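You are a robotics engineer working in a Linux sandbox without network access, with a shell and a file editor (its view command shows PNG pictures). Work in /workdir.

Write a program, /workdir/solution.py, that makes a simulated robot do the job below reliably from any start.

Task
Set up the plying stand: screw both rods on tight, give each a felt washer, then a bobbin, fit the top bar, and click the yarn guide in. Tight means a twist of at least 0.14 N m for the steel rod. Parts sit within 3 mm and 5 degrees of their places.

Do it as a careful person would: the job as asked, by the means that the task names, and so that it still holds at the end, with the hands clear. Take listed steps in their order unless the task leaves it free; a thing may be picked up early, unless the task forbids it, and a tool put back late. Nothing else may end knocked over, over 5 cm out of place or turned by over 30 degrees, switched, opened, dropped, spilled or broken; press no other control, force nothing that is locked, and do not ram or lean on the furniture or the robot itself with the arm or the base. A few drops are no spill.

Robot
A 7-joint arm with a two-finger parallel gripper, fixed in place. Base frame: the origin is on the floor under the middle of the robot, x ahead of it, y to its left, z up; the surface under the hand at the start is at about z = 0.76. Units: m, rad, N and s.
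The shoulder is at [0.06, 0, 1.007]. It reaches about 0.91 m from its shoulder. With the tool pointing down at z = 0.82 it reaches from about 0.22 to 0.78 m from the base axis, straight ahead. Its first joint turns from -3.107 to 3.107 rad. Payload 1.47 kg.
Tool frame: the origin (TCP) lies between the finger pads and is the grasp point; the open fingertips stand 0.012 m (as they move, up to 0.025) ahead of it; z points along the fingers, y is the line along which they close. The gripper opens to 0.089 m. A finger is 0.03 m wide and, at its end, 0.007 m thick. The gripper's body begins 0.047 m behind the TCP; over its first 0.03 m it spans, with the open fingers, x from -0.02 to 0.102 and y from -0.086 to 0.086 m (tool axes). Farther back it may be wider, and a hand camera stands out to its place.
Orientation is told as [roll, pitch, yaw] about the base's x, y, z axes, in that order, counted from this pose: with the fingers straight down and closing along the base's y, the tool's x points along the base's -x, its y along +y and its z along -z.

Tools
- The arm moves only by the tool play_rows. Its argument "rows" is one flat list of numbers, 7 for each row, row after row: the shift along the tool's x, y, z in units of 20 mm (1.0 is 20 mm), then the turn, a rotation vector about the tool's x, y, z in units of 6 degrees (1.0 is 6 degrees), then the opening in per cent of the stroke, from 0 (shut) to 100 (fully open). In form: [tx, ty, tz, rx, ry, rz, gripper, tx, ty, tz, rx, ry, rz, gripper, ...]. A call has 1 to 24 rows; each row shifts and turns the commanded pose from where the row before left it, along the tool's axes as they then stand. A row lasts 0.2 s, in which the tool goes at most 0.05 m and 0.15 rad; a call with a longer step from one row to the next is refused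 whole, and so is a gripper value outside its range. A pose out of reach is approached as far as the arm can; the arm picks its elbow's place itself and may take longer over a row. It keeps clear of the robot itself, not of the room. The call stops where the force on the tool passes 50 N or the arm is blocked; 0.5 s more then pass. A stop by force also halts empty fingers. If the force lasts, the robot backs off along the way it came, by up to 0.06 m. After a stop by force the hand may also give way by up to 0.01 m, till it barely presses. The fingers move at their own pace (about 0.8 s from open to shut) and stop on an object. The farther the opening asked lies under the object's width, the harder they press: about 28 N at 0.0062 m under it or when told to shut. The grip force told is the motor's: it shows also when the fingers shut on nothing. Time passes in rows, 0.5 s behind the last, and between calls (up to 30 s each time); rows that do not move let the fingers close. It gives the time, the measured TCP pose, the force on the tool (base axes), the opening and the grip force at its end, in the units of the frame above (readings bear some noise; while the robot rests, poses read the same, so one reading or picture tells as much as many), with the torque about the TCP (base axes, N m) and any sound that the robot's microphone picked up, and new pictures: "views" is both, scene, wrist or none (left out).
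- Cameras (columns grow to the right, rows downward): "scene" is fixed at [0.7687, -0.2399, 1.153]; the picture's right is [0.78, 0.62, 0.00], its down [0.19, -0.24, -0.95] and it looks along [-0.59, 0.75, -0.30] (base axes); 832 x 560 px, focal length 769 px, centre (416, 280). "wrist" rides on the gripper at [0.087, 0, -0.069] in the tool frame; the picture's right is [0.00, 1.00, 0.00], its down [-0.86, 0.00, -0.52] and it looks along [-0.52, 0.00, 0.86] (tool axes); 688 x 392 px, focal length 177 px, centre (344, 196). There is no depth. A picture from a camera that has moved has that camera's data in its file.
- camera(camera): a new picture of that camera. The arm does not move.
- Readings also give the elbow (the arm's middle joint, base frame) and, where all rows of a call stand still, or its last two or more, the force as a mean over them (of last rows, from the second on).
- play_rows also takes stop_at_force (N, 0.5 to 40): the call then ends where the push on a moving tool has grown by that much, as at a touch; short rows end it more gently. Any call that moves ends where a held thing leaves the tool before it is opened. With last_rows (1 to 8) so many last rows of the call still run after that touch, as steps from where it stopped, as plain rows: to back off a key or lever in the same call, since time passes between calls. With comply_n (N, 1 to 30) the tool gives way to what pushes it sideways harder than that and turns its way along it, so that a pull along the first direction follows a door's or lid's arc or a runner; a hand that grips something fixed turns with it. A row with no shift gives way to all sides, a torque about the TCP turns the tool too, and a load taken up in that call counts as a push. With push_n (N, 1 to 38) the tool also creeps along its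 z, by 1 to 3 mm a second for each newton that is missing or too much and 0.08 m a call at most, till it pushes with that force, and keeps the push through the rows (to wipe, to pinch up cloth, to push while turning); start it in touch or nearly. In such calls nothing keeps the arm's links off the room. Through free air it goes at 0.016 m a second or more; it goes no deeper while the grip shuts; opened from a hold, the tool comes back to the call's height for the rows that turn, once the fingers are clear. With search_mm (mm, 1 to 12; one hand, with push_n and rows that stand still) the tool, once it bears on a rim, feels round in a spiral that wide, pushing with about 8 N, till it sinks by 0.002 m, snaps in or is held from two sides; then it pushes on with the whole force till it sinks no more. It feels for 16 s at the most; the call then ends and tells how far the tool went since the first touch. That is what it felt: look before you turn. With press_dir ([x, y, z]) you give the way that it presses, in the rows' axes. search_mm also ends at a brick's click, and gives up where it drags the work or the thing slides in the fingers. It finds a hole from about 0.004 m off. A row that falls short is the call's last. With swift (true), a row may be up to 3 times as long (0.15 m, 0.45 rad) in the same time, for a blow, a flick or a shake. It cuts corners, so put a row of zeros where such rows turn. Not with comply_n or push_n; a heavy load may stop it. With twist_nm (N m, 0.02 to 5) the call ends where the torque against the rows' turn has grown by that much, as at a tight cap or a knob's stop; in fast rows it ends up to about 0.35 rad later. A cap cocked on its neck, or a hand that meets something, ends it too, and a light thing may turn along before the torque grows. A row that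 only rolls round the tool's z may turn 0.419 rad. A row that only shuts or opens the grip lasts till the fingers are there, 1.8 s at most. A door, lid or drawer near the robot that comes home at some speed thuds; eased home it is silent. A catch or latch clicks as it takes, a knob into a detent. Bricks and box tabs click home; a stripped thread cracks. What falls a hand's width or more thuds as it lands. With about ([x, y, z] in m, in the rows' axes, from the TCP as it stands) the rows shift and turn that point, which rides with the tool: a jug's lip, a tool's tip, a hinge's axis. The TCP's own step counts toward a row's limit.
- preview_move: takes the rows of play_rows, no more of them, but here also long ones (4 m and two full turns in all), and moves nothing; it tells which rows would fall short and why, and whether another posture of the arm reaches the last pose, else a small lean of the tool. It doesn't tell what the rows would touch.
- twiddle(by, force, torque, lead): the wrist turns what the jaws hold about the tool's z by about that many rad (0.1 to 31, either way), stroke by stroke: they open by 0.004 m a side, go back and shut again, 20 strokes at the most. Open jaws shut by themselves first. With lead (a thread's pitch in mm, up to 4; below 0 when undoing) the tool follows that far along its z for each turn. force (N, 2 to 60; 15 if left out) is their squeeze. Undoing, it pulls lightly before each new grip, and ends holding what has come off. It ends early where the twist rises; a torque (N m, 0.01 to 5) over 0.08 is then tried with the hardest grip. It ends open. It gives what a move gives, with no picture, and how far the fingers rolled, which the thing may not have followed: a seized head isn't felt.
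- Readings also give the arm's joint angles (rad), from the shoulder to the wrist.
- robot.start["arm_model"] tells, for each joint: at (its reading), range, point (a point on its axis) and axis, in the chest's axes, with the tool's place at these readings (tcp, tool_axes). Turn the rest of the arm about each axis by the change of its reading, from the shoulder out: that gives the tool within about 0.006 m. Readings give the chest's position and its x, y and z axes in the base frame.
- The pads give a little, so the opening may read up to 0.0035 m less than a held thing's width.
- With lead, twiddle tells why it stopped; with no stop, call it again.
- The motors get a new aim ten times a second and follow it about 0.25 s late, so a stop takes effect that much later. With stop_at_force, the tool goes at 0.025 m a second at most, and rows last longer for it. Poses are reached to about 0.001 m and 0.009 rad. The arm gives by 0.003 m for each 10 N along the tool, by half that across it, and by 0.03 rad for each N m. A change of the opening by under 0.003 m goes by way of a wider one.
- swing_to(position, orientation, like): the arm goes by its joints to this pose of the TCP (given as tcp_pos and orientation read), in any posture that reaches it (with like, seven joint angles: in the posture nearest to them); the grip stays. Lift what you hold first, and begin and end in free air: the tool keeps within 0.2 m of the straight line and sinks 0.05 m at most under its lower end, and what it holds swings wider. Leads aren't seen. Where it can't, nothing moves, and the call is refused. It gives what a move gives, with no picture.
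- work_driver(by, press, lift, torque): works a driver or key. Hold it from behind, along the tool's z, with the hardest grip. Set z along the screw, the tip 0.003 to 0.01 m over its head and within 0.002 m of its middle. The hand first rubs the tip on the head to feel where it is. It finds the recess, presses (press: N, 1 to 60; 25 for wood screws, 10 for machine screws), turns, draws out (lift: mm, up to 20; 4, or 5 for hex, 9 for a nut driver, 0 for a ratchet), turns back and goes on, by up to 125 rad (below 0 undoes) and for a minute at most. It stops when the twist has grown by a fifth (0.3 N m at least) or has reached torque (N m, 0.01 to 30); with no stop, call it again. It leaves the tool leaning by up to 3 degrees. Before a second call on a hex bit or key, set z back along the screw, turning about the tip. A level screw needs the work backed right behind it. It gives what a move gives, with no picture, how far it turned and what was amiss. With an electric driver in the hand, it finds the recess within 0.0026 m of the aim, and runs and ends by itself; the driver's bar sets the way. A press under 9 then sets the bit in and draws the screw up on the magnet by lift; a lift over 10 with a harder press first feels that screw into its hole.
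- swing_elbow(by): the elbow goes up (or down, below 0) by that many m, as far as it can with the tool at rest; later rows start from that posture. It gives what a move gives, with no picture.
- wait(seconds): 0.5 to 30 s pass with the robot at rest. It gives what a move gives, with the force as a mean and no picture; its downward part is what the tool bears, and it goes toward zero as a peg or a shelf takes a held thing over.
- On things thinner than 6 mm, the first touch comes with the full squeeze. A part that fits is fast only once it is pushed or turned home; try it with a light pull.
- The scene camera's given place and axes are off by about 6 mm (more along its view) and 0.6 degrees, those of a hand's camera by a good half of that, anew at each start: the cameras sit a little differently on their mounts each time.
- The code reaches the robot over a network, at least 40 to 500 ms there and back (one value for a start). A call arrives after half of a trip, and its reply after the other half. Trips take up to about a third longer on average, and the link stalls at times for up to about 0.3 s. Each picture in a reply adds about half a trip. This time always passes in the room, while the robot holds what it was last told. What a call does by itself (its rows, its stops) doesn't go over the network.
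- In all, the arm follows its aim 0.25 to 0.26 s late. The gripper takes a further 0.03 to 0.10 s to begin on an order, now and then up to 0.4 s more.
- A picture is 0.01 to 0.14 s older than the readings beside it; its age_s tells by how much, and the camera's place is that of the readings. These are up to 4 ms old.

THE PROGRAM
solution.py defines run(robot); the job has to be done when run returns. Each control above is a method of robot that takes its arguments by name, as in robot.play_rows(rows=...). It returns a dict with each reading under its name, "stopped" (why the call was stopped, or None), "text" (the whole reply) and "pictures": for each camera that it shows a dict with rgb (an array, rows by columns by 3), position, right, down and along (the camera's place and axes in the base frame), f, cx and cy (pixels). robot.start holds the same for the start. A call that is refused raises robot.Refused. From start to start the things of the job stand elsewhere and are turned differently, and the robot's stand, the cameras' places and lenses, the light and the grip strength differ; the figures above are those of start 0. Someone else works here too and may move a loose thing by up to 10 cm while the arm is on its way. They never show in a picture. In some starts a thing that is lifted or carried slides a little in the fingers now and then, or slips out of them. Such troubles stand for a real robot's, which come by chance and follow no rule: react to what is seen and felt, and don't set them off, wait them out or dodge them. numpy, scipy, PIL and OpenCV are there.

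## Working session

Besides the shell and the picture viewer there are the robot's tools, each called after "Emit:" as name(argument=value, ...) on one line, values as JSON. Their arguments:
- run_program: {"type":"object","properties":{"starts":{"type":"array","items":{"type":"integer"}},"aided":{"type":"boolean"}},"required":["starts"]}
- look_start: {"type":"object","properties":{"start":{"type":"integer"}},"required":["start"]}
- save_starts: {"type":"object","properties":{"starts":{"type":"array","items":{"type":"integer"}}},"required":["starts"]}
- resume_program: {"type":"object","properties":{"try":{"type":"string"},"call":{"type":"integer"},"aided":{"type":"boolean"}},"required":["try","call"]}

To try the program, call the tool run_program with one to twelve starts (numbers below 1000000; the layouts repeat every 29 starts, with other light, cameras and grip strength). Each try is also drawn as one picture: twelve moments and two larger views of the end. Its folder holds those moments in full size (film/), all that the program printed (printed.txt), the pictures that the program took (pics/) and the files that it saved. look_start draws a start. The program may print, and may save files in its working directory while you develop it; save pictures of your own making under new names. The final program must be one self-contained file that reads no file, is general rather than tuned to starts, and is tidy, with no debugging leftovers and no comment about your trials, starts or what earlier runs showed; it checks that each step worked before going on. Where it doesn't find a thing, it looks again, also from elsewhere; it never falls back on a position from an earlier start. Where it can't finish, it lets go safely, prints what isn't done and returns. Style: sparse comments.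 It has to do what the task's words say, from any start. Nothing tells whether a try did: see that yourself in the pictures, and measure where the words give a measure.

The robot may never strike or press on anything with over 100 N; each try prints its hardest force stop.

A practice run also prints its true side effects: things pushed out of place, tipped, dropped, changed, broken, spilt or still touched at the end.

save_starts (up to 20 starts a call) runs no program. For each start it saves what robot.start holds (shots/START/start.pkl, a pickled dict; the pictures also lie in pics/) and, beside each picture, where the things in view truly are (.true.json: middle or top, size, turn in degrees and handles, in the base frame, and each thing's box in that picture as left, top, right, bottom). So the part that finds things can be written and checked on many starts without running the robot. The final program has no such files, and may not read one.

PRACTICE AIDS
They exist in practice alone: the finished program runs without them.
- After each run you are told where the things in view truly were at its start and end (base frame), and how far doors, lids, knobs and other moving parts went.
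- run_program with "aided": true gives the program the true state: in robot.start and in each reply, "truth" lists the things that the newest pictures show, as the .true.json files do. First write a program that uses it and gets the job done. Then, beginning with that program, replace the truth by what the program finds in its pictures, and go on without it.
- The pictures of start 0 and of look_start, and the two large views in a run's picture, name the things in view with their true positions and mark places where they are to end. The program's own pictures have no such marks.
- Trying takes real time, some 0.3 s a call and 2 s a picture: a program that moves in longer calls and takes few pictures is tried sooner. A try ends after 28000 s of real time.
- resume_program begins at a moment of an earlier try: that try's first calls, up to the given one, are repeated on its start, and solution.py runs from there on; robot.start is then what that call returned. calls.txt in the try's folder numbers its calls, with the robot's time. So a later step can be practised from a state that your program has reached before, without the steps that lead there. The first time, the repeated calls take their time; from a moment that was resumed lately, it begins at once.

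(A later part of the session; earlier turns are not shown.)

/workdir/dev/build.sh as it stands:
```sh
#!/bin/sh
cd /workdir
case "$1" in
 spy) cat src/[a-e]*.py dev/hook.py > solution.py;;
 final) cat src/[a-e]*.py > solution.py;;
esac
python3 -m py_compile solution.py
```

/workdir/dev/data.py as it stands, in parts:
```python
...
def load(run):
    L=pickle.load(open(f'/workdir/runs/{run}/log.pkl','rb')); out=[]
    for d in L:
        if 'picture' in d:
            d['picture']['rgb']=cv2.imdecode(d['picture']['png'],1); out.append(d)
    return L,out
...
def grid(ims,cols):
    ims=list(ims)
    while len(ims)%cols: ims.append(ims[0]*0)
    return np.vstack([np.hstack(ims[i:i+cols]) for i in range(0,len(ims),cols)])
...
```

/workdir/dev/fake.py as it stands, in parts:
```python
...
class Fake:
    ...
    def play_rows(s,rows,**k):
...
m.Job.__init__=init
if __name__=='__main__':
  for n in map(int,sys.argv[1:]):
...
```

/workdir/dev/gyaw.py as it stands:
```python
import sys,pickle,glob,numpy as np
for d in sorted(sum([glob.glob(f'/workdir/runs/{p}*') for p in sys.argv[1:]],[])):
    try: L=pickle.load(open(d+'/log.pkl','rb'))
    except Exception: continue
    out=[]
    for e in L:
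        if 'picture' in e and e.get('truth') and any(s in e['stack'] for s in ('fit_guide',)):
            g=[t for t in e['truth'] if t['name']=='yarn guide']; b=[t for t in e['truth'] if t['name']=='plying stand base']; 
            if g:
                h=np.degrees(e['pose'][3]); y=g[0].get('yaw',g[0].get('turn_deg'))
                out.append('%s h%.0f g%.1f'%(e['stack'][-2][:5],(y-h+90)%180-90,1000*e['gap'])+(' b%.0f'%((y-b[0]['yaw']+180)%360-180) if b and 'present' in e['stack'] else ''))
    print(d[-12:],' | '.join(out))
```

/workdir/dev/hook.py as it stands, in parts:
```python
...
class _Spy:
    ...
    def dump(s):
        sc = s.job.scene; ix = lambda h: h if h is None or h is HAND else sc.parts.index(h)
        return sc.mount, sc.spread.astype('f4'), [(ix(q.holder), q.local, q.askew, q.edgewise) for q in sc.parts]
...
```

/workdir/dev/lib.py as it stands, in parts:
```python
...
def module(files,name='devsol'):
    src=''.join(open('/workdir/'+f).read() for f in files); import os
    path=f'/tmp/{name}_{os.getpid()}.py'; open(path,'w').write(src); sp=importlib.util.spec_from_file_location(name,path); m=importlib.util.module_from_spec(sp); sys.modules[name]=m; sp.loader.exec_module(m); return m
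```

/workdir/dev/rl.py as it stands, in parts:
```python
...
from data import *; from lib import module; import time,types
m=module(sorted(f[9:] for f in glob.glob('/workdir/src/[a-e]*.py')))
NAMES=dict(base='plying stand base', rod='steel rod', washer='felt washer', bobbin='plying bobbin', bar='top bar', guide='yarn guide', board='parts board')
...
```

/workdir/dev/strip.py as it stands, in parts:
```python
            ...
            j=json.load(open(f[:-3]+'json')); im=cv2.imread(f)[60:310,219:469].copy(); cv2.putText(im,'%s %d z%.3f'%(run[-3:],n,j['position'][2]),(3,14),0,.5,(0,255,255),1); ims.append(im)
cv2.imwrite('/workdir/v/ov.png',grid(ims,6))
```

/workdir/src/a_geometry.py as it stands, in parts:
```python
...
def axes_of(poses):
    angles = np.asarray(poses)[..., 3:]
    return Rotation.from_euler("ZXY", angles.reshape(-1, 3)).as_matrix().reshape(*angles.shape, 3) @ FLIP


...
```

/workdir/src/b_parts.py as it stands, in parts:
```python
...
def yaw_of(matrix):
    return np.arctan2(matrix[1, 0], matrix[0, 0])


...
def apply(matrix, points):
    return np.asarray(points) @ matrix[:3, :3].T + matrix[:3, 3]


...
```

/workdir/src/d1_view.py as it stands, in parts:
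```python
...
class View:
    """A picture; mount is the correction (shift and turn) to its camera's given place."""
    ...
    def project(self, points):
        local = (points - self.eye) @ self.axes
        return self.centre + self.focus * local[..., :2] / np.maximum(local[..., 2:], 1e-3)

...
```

```bash
cd /workdir; export OMP_NUM_THREADS=1; timeout 550 python3 dev/gyaw.py 02 03 | awk 'NF>1' | cut -c1-200
```

```text
020_start131 reach h90 g31.3 | reach h90 g31.3 | pick h90 g19.1 | prese h90 g19.1 b0 | prese h90 g19.1 b0
020_start133 reach h-90 g30.8 | reach h-90 g30.8 | pick h-90 g19.1 | prese h-90 g19.1 b-180 | prese h-90 g19.1 b-180
020_start134 reach h-90 g30.8 | reach h-90 g30.8 | pick h-90 g19.1 | prese h-83 g19.1 b-173 | prese h-83 g19.1 b-173
020_start135 reach h-90 g31.1 | reach h-90 g31.1 | pick h-90 g19.1 | prese h-90 g19.1 b-179 | prese h90 g19.1 b-180
020_start136 reach h-90 g30.8 | reach h-90 g30.8 | pick h-90 g19.1 | prese h89 g19.1 b179 | prese h89 g19.1 b179
020_start137 reach h90 g30.9 | reach h90 g30.9 | pick h90 g19.2 | prese h90 g19.2 b179 | prese h-90 g19.2 b-180
020_start138 reach h90 g30.8 | reach h90 g30.8 | pick h90 g19.2 | prese h89 g19.2 b-180 | prese h90 g19.2 b-180
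020_start139 reach h90 g30.8 | reach h-90 g30.8 | pick h-90 g19.3 | prese h90 g19.3 b-180 | prese h90 g19.3 b-180
020_start140 reach h-90 g31.0 | reach h-90 g31.0 | pick h-90 g19.0 | prese h-90 g19.0 b-180 | prese h-90 g19.0 b-180
020_start141 reach h90 g30.8 | reach h90 g30.8 | pick h90 g19.2 | prese h90 g19.2 b-180 | prese h-90 g19.2 b-180
020_start143 reach h90 g30.9 | reach h90 g30.9 | pick h90 g19.2
023_start132 reach h-90 g31.0 | reach h-90 g30.6 | pick h-90 g19.3 | prese h90 g19.3 b-180 | prese h90 g19.3 b-180
023_start143 reach h90 g30.6 | reach h90 g30.6 | pick h90 g19.1 | prese h90 g19.1 b-180 | prese h-90 g19.1 b-180
023_start145 reach h90 g30.9 | reach h90 g30.9 | pick h90 g19.2 | prese h90 g19.2 b-180 | prese h-90 g19.2 b-179
023_start146 reach h89 g30.8 | reach h89 g30.8 | pick h90 g19.1 | prese h-90 g19.1 b-180 | prese h-90 g19.1 b-180
023_start147 reach h90 g31.0 | reach h90 g31.0 | pick h90 g19.4 | prese h90 g19.4 b-1 | prese h90 g19.4 b-1
023_start148 reach h-90 g30.6 | reach h-90 g30.6 | pick h-90 g19.1 | prese h-76 g18.8 b-166 | prese h-76 g18.8 b-166
023_start149 reach h90 g31.0 | reach h90 g31.0 | pick h90 g19.3 | prese h90 g19.3 b-180 | prese h90 g19.3 b-180
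023_start150 reach h-90 g30.7 | reach h-90 g30.7 | pick h90 g19.4 | prese h90 g19.4 b179 | prese h90 g19.4 b179
023_start151 reach h90 g30.7 | reach h-90 g30.7 | pick h-90 g19.4 | prese h-76 g18.7 b-166 | prese h-76 g18.7 b-166
023_start152 reach h90 g31.1 | reach h90 g31.1 | pick h90 g19.1 | prese h-90 g19.1 b-179 | prese h-90 g19.1 b-179
023_start154 reach h90 g31.1 | reach h90 g31.0 | pick h90 g19.1 | prese h-89 g19.1 b-179 | prese h-89 g19.1 b-179 | prese h90 g19.1 b-180 | prese h89 g19.1 b-180 | prese h89 g19.1 b-180 | prese h89 g1
024_start153 reach h-90 g30.8 | reach h-90 g30.8 | pick h-90 g19.3 | prese h-90 g19.3 b0 | prese h89 g19.3 b-1
024_start154 reach h90 g30.7 | reach h89 g30.7 | pick h89 g19.3 | prese h90 g19.3 b179 | prese h-90 g19.3 b-180
024_start155 reach h-90 g31.0 | reach h-90 g31.0 | pick h-90 g19.3 | prese h-90 g19.3 b-180 | prese h-90 g19.3 b-180
024_start156 reach h-90 g30.8 | reach h-90 g30.8 | pick h-90 g19.1 | prese h90 g19.1 b0 | prese h90 g19.1 b0
024_start157 reach h-90 g30.9 | reach h90 g30.9 | pick h90 g18.9 | prese h90 g18.9 b-180 | prese h90 g18.9 b-180
024_start158 reach h-90 g30.7 | reach h-90 g30.7 | pick h-90 g19.2 | prese h78 g18.7 b168 | prese h78 g18.7 b168
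024_start159 reach h90 g30.5 | reach h90 g30.5 | pick h90 g19.1 | prese h89 g19.1 b-180 | prese h90 g19.1 b-180
024_start160 reach h90 g31.3 | reach h90 g31.3 | pick h90 g19.0 | prese h-90 g19.0 b0 | prese h-90 g19.0 b0
024_start161 reach h-90 g31.0 | reach h-90 g31.0 | pick h-90 g19.2 | prese h-90 g19.2 b-180 | prese h-90 g19.2 b-180
024_start162 reach h-90 g30.6 | reach h-90 g30.6 | pick h90 g19.3 | prese h-77 g19.0 b-167 | prese h-77 g19.0 b-167
024_start171 reach h-90 g30.5 | reach h-90 g30.5 | pick h-90 g19.7 | prese h-90 g19.7 b-171 | prese h-90 g19.7 b-171 | reach h90 g31.0 | reach h90 g31.0 | pick h90 g19.4 | prese h-90 g19.4 b-180 | pre
024_start173 reach h90 g31.2 | reach h-90 g31.2 | pick h-90 g19.0 | prese h90 g19.0 b-180 | prese h90 g19.0 b-180
025_start175 reach h90 g30.9 | reach h90 g30.9 | pick h90 g19.2 | reach h38 g30.9 | reach h38 g30.9 | pick h38 g18.0 | prese h38 g18.0 b128 | prese h38 g18.0 b128
025_start176 reach h89 g31.4 | reach h90 g31.4 | pick h90 g19.4 | reach h48 g30.9 | reach h48 g30.9 | pick h48 g17.5 | prese h48 g17.5 b-41 | prese h48 g17.5 b-42
025_start177 reach h-89 g30.8 | reach h-89 g30.8 | pick h-89 g19.2
025_start179 reach h90 g30.4 | reach h90 g30.4 | pick h90 g19.2 | reach h-70 g31.1 | reach h-70 g31.1 | pick h-70 g18.4 | prese h-70 g18.4 b20 | prese h-70 g18.4 b20
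025_start181 reach h90 g31.2 | reach h90 g31.2 | pick h90 g19.4 | reach h-68 g30.7 | reach h-68 g30.7 | pick h-68 g18.0 | prese h-69 g18.0 b22 | prese h-68 g18.0 b23
025_start183 reach h-90 g30.7 | reach h-90 g30.7 | pick h-90 g19.2 | reach h-74 g30.5 | reach h-75 g30.5 | pick h-75 g19.1 | prese h-75 g19.1 b-164 | prese h-75 g19.1 b-164
025_start186 reach h-89 g30.5 | reach h-89 g30.5 | pick h-89 g19.2 | reach h12 g30.6 | reach h12 g30.6 | pick h12 g18.1 | prese h13 g18.1 b103 | prese h12 g18.1 b102
025_start188 reach h90 g31.3 | reach h90 g31.3 | pick h90 g19.2 | reach h-87 g30.8 | reach h-87 g30.8 | pick h-87 g19.3 | prese h-87 g19.3 b-177 | prese h-87 g19.3 b-177
025_start190 reach h90 g31.6 | reach h90 g31.6 | pick h90 g19.2 | reach h23 g30.3 | reach h23 g30.3 | pick h23 g17.7 | prese h23 g17.7 b-67 | prese h23 g17.7 b-67
025_start193 reach h-90 g31.1 | reach h-90 g31.1 | pick h-90 g19.3 | reach h-89 g30.6 | reach h-89 g30.6 | pick h-89 g19.3 | prese h-89 g19.3 b1 | prese h-89 g19.3 b1
026_start200 reach h-90 g30.7 | reach h-90 g30.7 | pick h-90 g19.5 | prese h90 g19.5 b-180 | prese h90 g19.5 b-180
026_start201 reach h90 g30.6 | reach h89 g30.6 | pick h90 g19.3 | prese h-90 g19.3 b-180 | prese h-90 g19.3 b-180
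026_start202 reach h-90 g30.8 | reach h-90 g30.8 | pick h-90 g19.3 | prese h-90 g19.3 b-180 | prese h-90 g19.3 b-180
026_start204 reach h90 g30.7 | reach h90 g30.7 | pick h90 g19.2 | prese h-90 g19.2 b-180 | prese h-90 g19.2 b-180
026_start205 reach h90 g31.3 | reach h90 g31.3 | pick h90 g19.3 | prese h-90 g19.3 b0 | prese h-90 g19.3 b0
026_start207 reach h90 g30.9 | reach h90 g30.9 | pick h90 g19.0 | prese h-90 g19.0 b-180 | prese h-90 g19.0 b-180
026_start208 reach h90 g30.9 | reach h90 g30.9 | pick h-90 g18.9 | prese h-90 g18.9 b-180 | prese h-90 g18.9 b-180
026_start209 reach h-90 g30.7 | reach h-90 g30.7 | pick h-90 g19.6 | prese h84 g19.1 b174 | prese h84 g19.1 b174
026_start210 reach h90 g31.1 | reach h90 g31.1 | pick h90 g19.2 | prese h90 g19.2 b-180 | prese h90 g19.2 b-180
026_start211 reach h90 g31.1 | reach h-90 g31.1 | pick h-90 g19.1 | prese h-89 g19.1 b1 | prese h-89 g19.1 b1
028_start175 reach h89 g30.4 | reach h89 g30.4 | pick h89 g19.2 | prese h90 g19.2 b-180 | prese h90 g19.2 b-180
028_start203 reach h-90 g30.8 | reach h90 g30.8 | pick h90 g19.1 | prese h-90 g19.1 b-180 | prese h89 g19.1 b-180
028_start206 reach h-90 g31.0 | reach h-90 g31.0 | pick h-90 g19.3 | prese h-78 g18.6 b-168 | prese h-78 g18.6 b-168
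028_start211 reach h-90 g31.4 | reach h-90 g31.4 | pick h-90 g19.5 | prese h-90 g19.5 b1 | prese h-90 g19.5 b1
/028_start38 reach h90 g31.3 | reach h90 g31.3 | pick h90 g19.3 | prese h-89 g19.3 b-179 | prese h-89 g19.3 b-179
033_start214 reach h-90 g30.6 | reach h-90 g30.6 | pick h-78 g18.8 | prese h-72 g18.4 b18 | prese h-72 g18.4 b18
033_start218 reach h-90 g31.0 | reach h-90 g31.0 | pick h-90 g19.2 | prese h-89 g19.2 b1 | prese h-89 g19.2 b1
033_start223 reach h-90 g30.7 | reach h-90 g30.7 | pick h-90 g19.1 | prese h-90 g19.1 b-180 | prese h-90 g19.1 b-180
s/036_start0 reach h88 g30.9 | reach h88 g30.9 | lift h88 g19.6 | prese h89 g19.6 b179 | prese h89 g19.6 b179
/036_start10 reach h90 g30.7 | reach h90 g30.7 | lift h90 g19.4 | prese h90 g19.4 b-180 | prese h-90 g19.4 b-180
/036_start12 reach h-90 g30.8 | reach h-90 g30.8 | lift h-90 g19.1 | prese h79 g18.8 b169 | prese h79 g18.8 b169
/036_start14 reach h-90 g30.8 | reach h-90 g30.8 | lift h90 g19.4 | prese h89 g19.4 b179 | prese h89 g19.4 b179
/036_start16 reach h-90 g31.3 | reach h-90 g31.3 | lift h-90 g19.1 | prese h90 g19.1 b-180 | prese h90 g19.1 b-180
/036_start23 reach h-90 g30.7 | reach h-90 g30.7 | lift h-90 g18.9 | prese h90 g18.9 b-180 | prese h90 g18.9 b-180
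/036_start27 reach h90 g30.7 | reach h90 g30.7 | lift h90 g19.0 | prese h-89 g19.0 b-180 | prese h-90 g19.0 b-180
s/036_start3 reach h-90 g30.6 | reach h-90 g30.6 | lift h-90 g19.1 | prese h-82 g19.1 b-173 | prese h-81 g19.1 b-172
s/036_start5 reach h90 g30.9 | reach h90 g30.9 | lift h90 g19.2 | prese h-90 g19.2 b-180 | prese h-90 g19.2 b-180
s/036_start7 reach h90 g30.9 | reach h90 g30.9 | lift h90 g19.3 | prese h90 g19.3 b-180 | prese h-89 g19.3 b-179
```

```bash
cd /workdir; export OMP_NUM_THREADS=1; cat > dev/ringset.py <<'EOF'
import sys,pickle,glob,numpy as np
out=[]
for d in sorted(glob.glob('/workdir/runs/0[1-3]*')):
    try: L=pickle.load(open(d+'/log.pkl','rb'))
    except Exception: continue
    k=0
    for e in L:
        if 'picture' in e and e.get('truth') and 'fit_guide' in e['stack'] and e['gap']<.022 and 'after' in e:
            g=[t for t in e['truth'] if t['name']=='yarn guide']
            held=[p for p in e['after'][2] if isinstance(p[0],str)]
            if g and held and k<4:
                k+=1; out.append(dict(run=d[14:],n=e['n'],stack=e['stack'][-2],picture=e['picture'],pose=e['pose'],gap=e['gap'],mount=e['after'][0],local=held[0][1],truth=g[0]))
pickle.dump(out,open('/workdir/dev/rings.pkl','wb')); print(len(out))
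EOF
timeout 570 python3 dev/ringset.py
```

```text
Traceback (most recent call last):
  File "/workdir/dev/ringset.py", line 8, in <module>
    if 'picture' in e and e.get('truth') and 'fit_guide' in e['stack'] and e['gap']<.022 and 'after' in e:
                                                            ~^^^^^^^^^
KeyError: 'stack'
```

```bash
cd /workdir; export OMP_NUM_THREADS=1; sed -i "s/in e\['stack'\] and e\['gap'\]/in e.get('stack',()) and e.get('gap',1)/" dev/ringset.py; timeout 570 python3 dev/ringset.py; cat dev/lib.py | head -30
```

```text
304
import sys,importlib.util,glob
def module(files,name='devsol'):
    src=''.join(open('/workdir/'+f).read() for f in files); import os
    path=f'/tmp/{name}_{os.getpid()}.py'; open(path,'w').write(src); sp=importlib.util.spec_from_file_location(name,path); m=importlib.util.module_from_spec(sp); sys.modules[name]=m; sp.loader.exec_module(m); return m
```

```bash
cd /workdir; export OMP_NUM_THREADS=1; cat > dev/ringshow.py <<'EOF'
import sys,pickle,glob,numpy as np,cv2
sys.path[:0]=['/workdir/dev']; from data import grid; from lib import module
m=module(sorted(f[9:] for f in glob.glob('/workdir/src/[a-e]*.py')))
D=pickle.load(open('/workdir/dev/rings.pkl','rb'))
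for d in D:
    d['picture']['rgb']=cv2.imdecode(d['picture']['png'],1); d['view']=m.View(d['picture'],d['mount'])
    tool=np.eye(4); tool[:3,:3]=m.axes_of(d['pose']); tool[:3,3]=d['pose'][:3]; d['tool']=tool; d['frame']=tool@d['local']
    d['off']=(d['truth']['yaw']-np.degrees(m.yaw_of(d['frame'])))%180-90
if __name__=='__main__':
    last={d['run']:d for d in D if d['stack']=='present'}
    S=sorted(last.values(),key=lambda d:-abs(d['off'])); S=[d for d in S if abs(d['off'])<30]; print(len(S),[round(d['off']) for d in S])
    ims=[]
    for d in S[:20]+S[20::3][:20]:
        u,v=d['view'].project(m.apply(d['frame'],(0,0,.0815)))
        im=cv2.resize(cv2.getRectSubPix(d['picture']['rgb'],(46,46),(float(u),float(v))),None,fx=4,fy=4,interpolation=cv2.INTER_CUBIC)[:,:,::-1].copy()
        cv2.putText(im,'%d t%d'%(round(d['off']),round(np.degrees(d['pose'][5]))),(2,14),0,.5,(0,255,255),1); ims.append(im)
    cv2.imwrite('/workdir/v/ov.png',grid(ims,8))
EOF
python3 dev/ringshow.py
```

```text
87 [-23, 22, 20, 18, 15, 14, 14, -13, 13, -12, 12, 12, -11, -11, 9, 7, -6, -5, 3, 1, -1, -1, 1, 1, 1, -1, -1, -1, 1, -1, -1, 0, 0, 0, 0, 0, 0, 0, 0, 0, 0, 0, 0, 0, 0, 0, 0, 0, 0, 0, 0, 0, 0, 0, 0, 0, 0, 0, 0, 0, 0, 0, 0, 0, 0, 0, 0, 0, 0, 0, 0, 0, 0, 0, 0, 0, 0, 0, 0, 0, 0, 0, 0, 0, 0, 0, 0]
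```

View /workdir/v/ov.png

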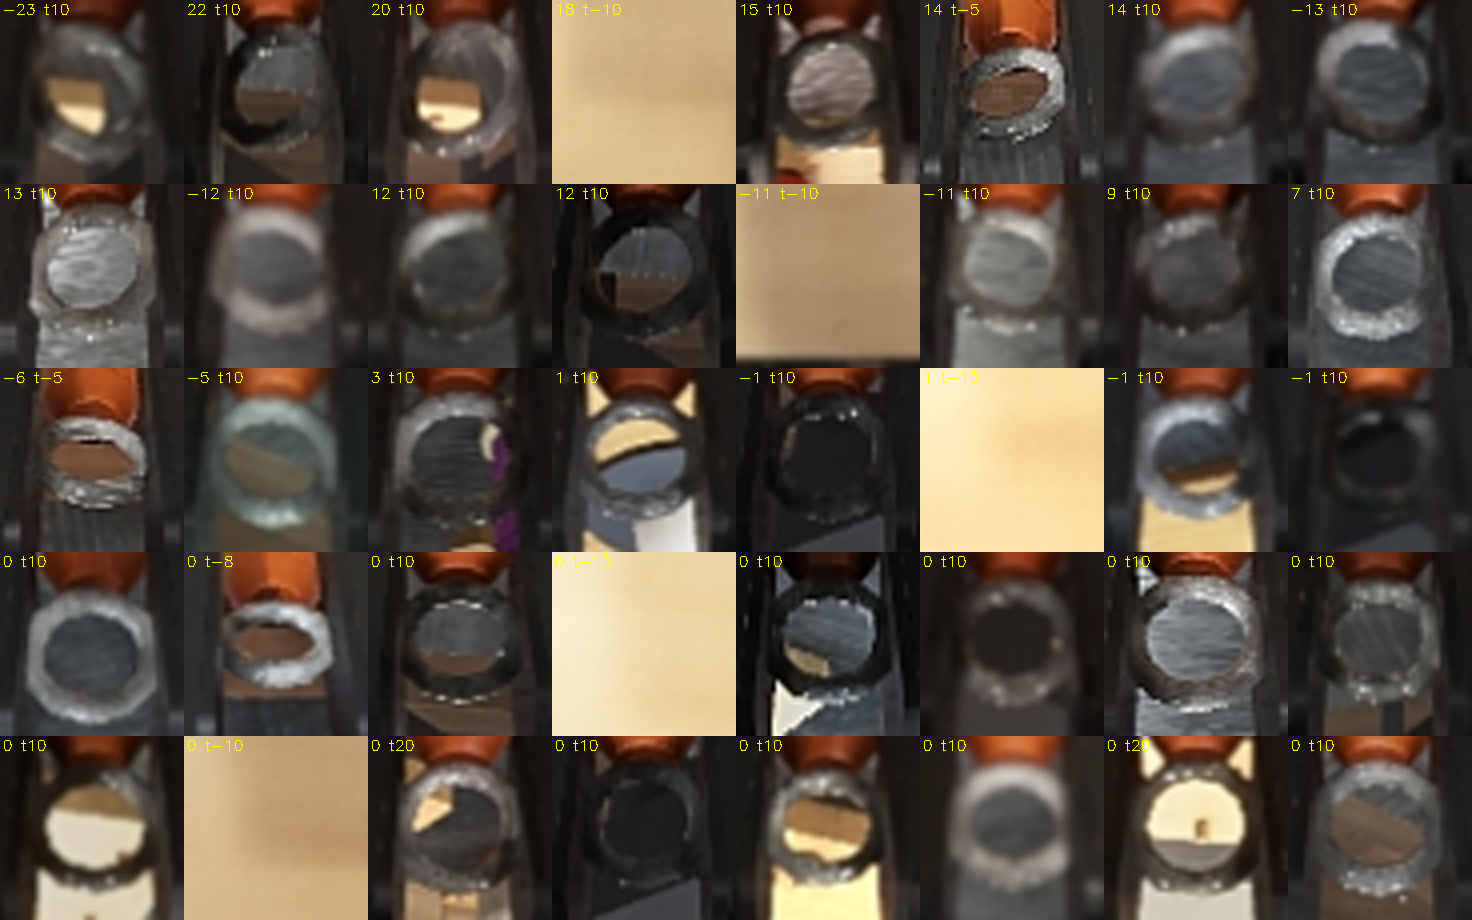

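```bash
cd /workdir; cp solution.py old/solution_037.py; tail -12 runs/036_start12/trace.txt | cut -c1-200; tail -5 runs/036_start12/calls.txt; cat > solution.py <<'EOF'
import numpy as np
from scipy.spatial.transform import Rotation
def run(robot):
    def show(tag, r):
        g=[(t['centre'],t['yaw'],t['tilt']) for t in r.get('truth') or [] if t['name'] in ('yarn guide','plying stand base')]
        print(tag, r['finger_gap'], r['ft_force'], r['ft_torque'], r.get('heard'), r['stopped'], g)
        return r
    r=show('start', robot.start)
    ax=Rotation.from_euler('xyz', r['orientation']).as_matrix()@np.diag([-1.,1,-1]); up=ax.T@[0,0,1]
    show('shut', robot.play_rows(rows=[0,0,0,0,0,0,0], views='wrist'))
    for k in (1,1,1,-1,-1,-1,-1,-1):
        show('turn%d'%k, robot.play_rows(rows=[0,0,0,*(up*k*4/6).tolist(),0], views='wrist'))
    show('open', robot.play_rows(rows=[0,0,0,0,0,0,35], views='wrist'))
EOF
```

```text
465 descend>shift>p2 t1020 [0.5105, 0.3852, 0.883] [0.007, -0.174, 2.225] F [0.0, -0.6, 0.3] 0.02 gap 0.0188 q -0.099 1.62 1.424
466 present>shift>p2 t1021 [0.5107, 0.3853, 0.8834] [0.007, -0.174, 2.225] F [-0.1, -0.3, -0.1] -0.03 gap 0.0188 q -0.101 1.62 1.424
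467 insert>present>look camera
   ##    base 0.54 [ 0.8 -0.3  0. ] guideH 0.83 [ 1.1 -0.9  0.9] moved [0.  0.1 0. ]
468 present>settle>swing t1023 [0.5109, 0.3853, 0.8782] [0.007, -0.174, 2.225] F [-0.2, 0.4, -0.5] 0.02 gap 0.0188 q -0.099 1.627 1.422
469 descend>shift>p2 t1025 [0.5098, 0.3853, 0.8623] [0.003, -0.174, 2.227] F [-0.5, -0.9, 0.5] 0.04 gap 0.0188 q -0.096 1.649 1.414 heard: snap stopped in row 4: the force on the tool changed by as mu
470 release>grip>p2 t1026 [0.5108, 0.3849, 0.8624] [0.003, -0.174, 2.227] F [-0.4, 0.5, 0.5] -0.01 gap 0.0308 q -0.096 1.646 1.414
471 withdraw>travel>p2 t1028 [0.511, 0.3839, 1.0098] [0.003, -0.173, 2.227] F [-0.2, 0.1, -0.1] -0.02 gap 0.0308 q -0.103 1.382 1.489
472 withdraw>travel>p2 t1032 [0.3989, 0.3262, 1.1003] [-0.005, 0.347, -2.375] F [0.0, 0.5, 0.4] 0.03 gap 0.0308 q -0.038 2.082 0.007
473 travel>settle>swing t1033 [0.3987, 0.3255, 1.0997] [0.002, 0.351, -2.375] F [0.2, 0.3, -0.3] -0.01 gap 0.0308 q -0.035 2.089 0.012
   ## The plying stand is set up.
   ##   wall 1449 cpu 187
469 1025.1 s play_rows
470 1026.3 s play_rows
471 1028.2 s play_rows
472 1032.1 s play_rows
473 1033.1 s swing_to
```

Emit:
resume_program(try="036_start12", call=470, aided=true)

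```text
start 12: the program ran to its end; ended at 1039 s after 10 calls; force stops 0; side effects: none; picture: runs/038_start12/film.png
truly, at the start (base frame, m): plying stand base middle [0.489, 0.41, 0.779], turned 39.0 degrees; felt washer middle [0.58, 0.309, 0.789], turned -46.0 degrees; plying bobbin middle [0.364, 0.523, 0.81], turned -37.0 degrees; felt washer middle [0.628, 0.259, 0.789], turned -46.0 degrees; plying bobbin middle [0.283, 0.636, 0.81], turned 72.0 degrees; top bar middle [0.199, 0.557, 0.767], turned 165.0 degrees; steel rod middle [0.627, 0.347, 0.856], turned -46.0 degrees; steel rod middle [0.668, 0.304, 0.856], turned -46.0 degrees; yarn guide middle [0.561, 0.242, 0.81], turned -46.0 degrees
truly, at the end (base frame, m): plying stand base middle [0.489, 0.412, 0.779], turned 38.0 degrees; felt washer middle [0.519, 0.456, 0.808], turned -151.0 degrees; plying bobbin middle [0.448, 0.718, 0.789], turned -101.0 degrees; plying bobbin middle [0.44, 0.393, 0.861], turned -166.0 degrees; top bar middle [0.365, 0.503, 0.767], turned 103.0 degrees; steel rod middle [0.519, 0.455, 0.867], turned 99.0 degrees; steel rod middle [0.44, 0.394, 0.867], turned 152.0 degrees; yarn guide middle [0.511, 0.384, 0.822], turned -154.0 degrees; parts board middle [0.604, 0.284, 0.775], turned -46.0 degrees; ball winder crank middle [0.763, 0.382, 0.823], turned to 0.0 degrees (shut 0.0, open 360.0); ball winder chuck middle [0.819, 0.539, 0.811], turned to 0.0 degrees (shut 0.0, open 360.0); ball winder core middle [0.608, 0.736, 0.807], turned -45.0 degrees; ball winder core middle [0.512, 0.757, 0.807], turned -45.0 degrees
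truly, parts that move: ball winder crank turns from 0 (shut) to 360 (open) degrees: 0 at the start, 0 to 0 on the way, 0 at the end; ball winder chuck turns from 0 (shut) to 360 (open) degrees: 0 at the start, 0 to 0 on the way, 0 at the end; ball winder guide arm turns from 0 (shut) to 75 (open) degrees: 0 at the start, 0 to 0 on the way, 0 at the end
start 0.0312 [-0.3, -1.2, 0.2] [0.01, 0.04, 0.0] None None [([0.489, 0.412, 0.779], 38.0, 0), ([0.511, 0.383, 0.821], -142.0, 0)]
shut 0.0193 [-0.5, -0.9, 0.1] [0.0, 0.01, -0.01] None None [([0.489, 0.412, 0.779], 38.0, 0), ([0.511, 0.383, 0.821], -142.0, 0)]
turn1 0.0193 [-0.7, 0.2, -0.2] [-0.03, 0.01, 0.03] pop None [([0.489, 0.412, 0.779], 38.0, 0), ([0.512, 0.384, 0.821], -139.0, 0)]
turn1 0.0193 [-3.7, -2.4, 1.0] [0.12, -0.17, -0.05] snap None [([0.489, 0.412, 0.779], 38.0, 0), ([0.511, 0.384, 0.821], -134.0, 0)]
turn1 0.0193 [-5.3, -3.9, 2.9] [-0.09, 0.07, -0.16] None None [([0.489, 0.412, 0.779], 38.0, 0), ([0.511, 0.383, 0.821], -134.0, 0)]
turn-1 0.0193 [-2.3, -0.4, -0.6] [-0.06, 0.06, 0.02] pop None [([0.489, 0.412, 0.779], 38.0, 0), ([0.512, 0.384, 0.821], -138.0, 1)]
turn-1 0.0193 [-1.0, -1.4, 0.9] [-0.07, 0.06, 0.0] None None [([0.489, 0.412, 0.779], 38.0, 0), ([0.512, 0.383, 0.821], -142.0, 0)]
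turn-1 0.0193 [-0.1, -0.3, 0.5] [-0.06, 0.02, 0.04] None None [([0.489, 0.412, 0.779], 38.0, 0), ([0.511, 0.384, 0.822], -146.0, 0)]
turn-1 0.0193 [0.0, -0.2, 0.8] [-0.03, 0.0, 0.01] None None [([0.489, 0.412, 0.779], 38.0, 0), ([0.511, 0.384, 0.822], -150.0, 1)]
turn-1 0.0193 [-1.8, -1.1, 2.2] [-0.09, 0.12, -0.03] None None [([0.489, 0.412, 0.779], 38.0, 0), ([0.512, 0.384, 0.822], -154.0, 0)]
open 0.031 [-0.4, 0.6, 0.4] [0.0, -0.01, -0.01] None None [([0.489, 0.412, 0.779], 38.0, 0), ([0.511, 0.384, 0.822], -154.0, 0)]
```

```bash
cd /workdir; dev/build.sh spy; wc -l solution.py
```

```text
1763 solution.py
```

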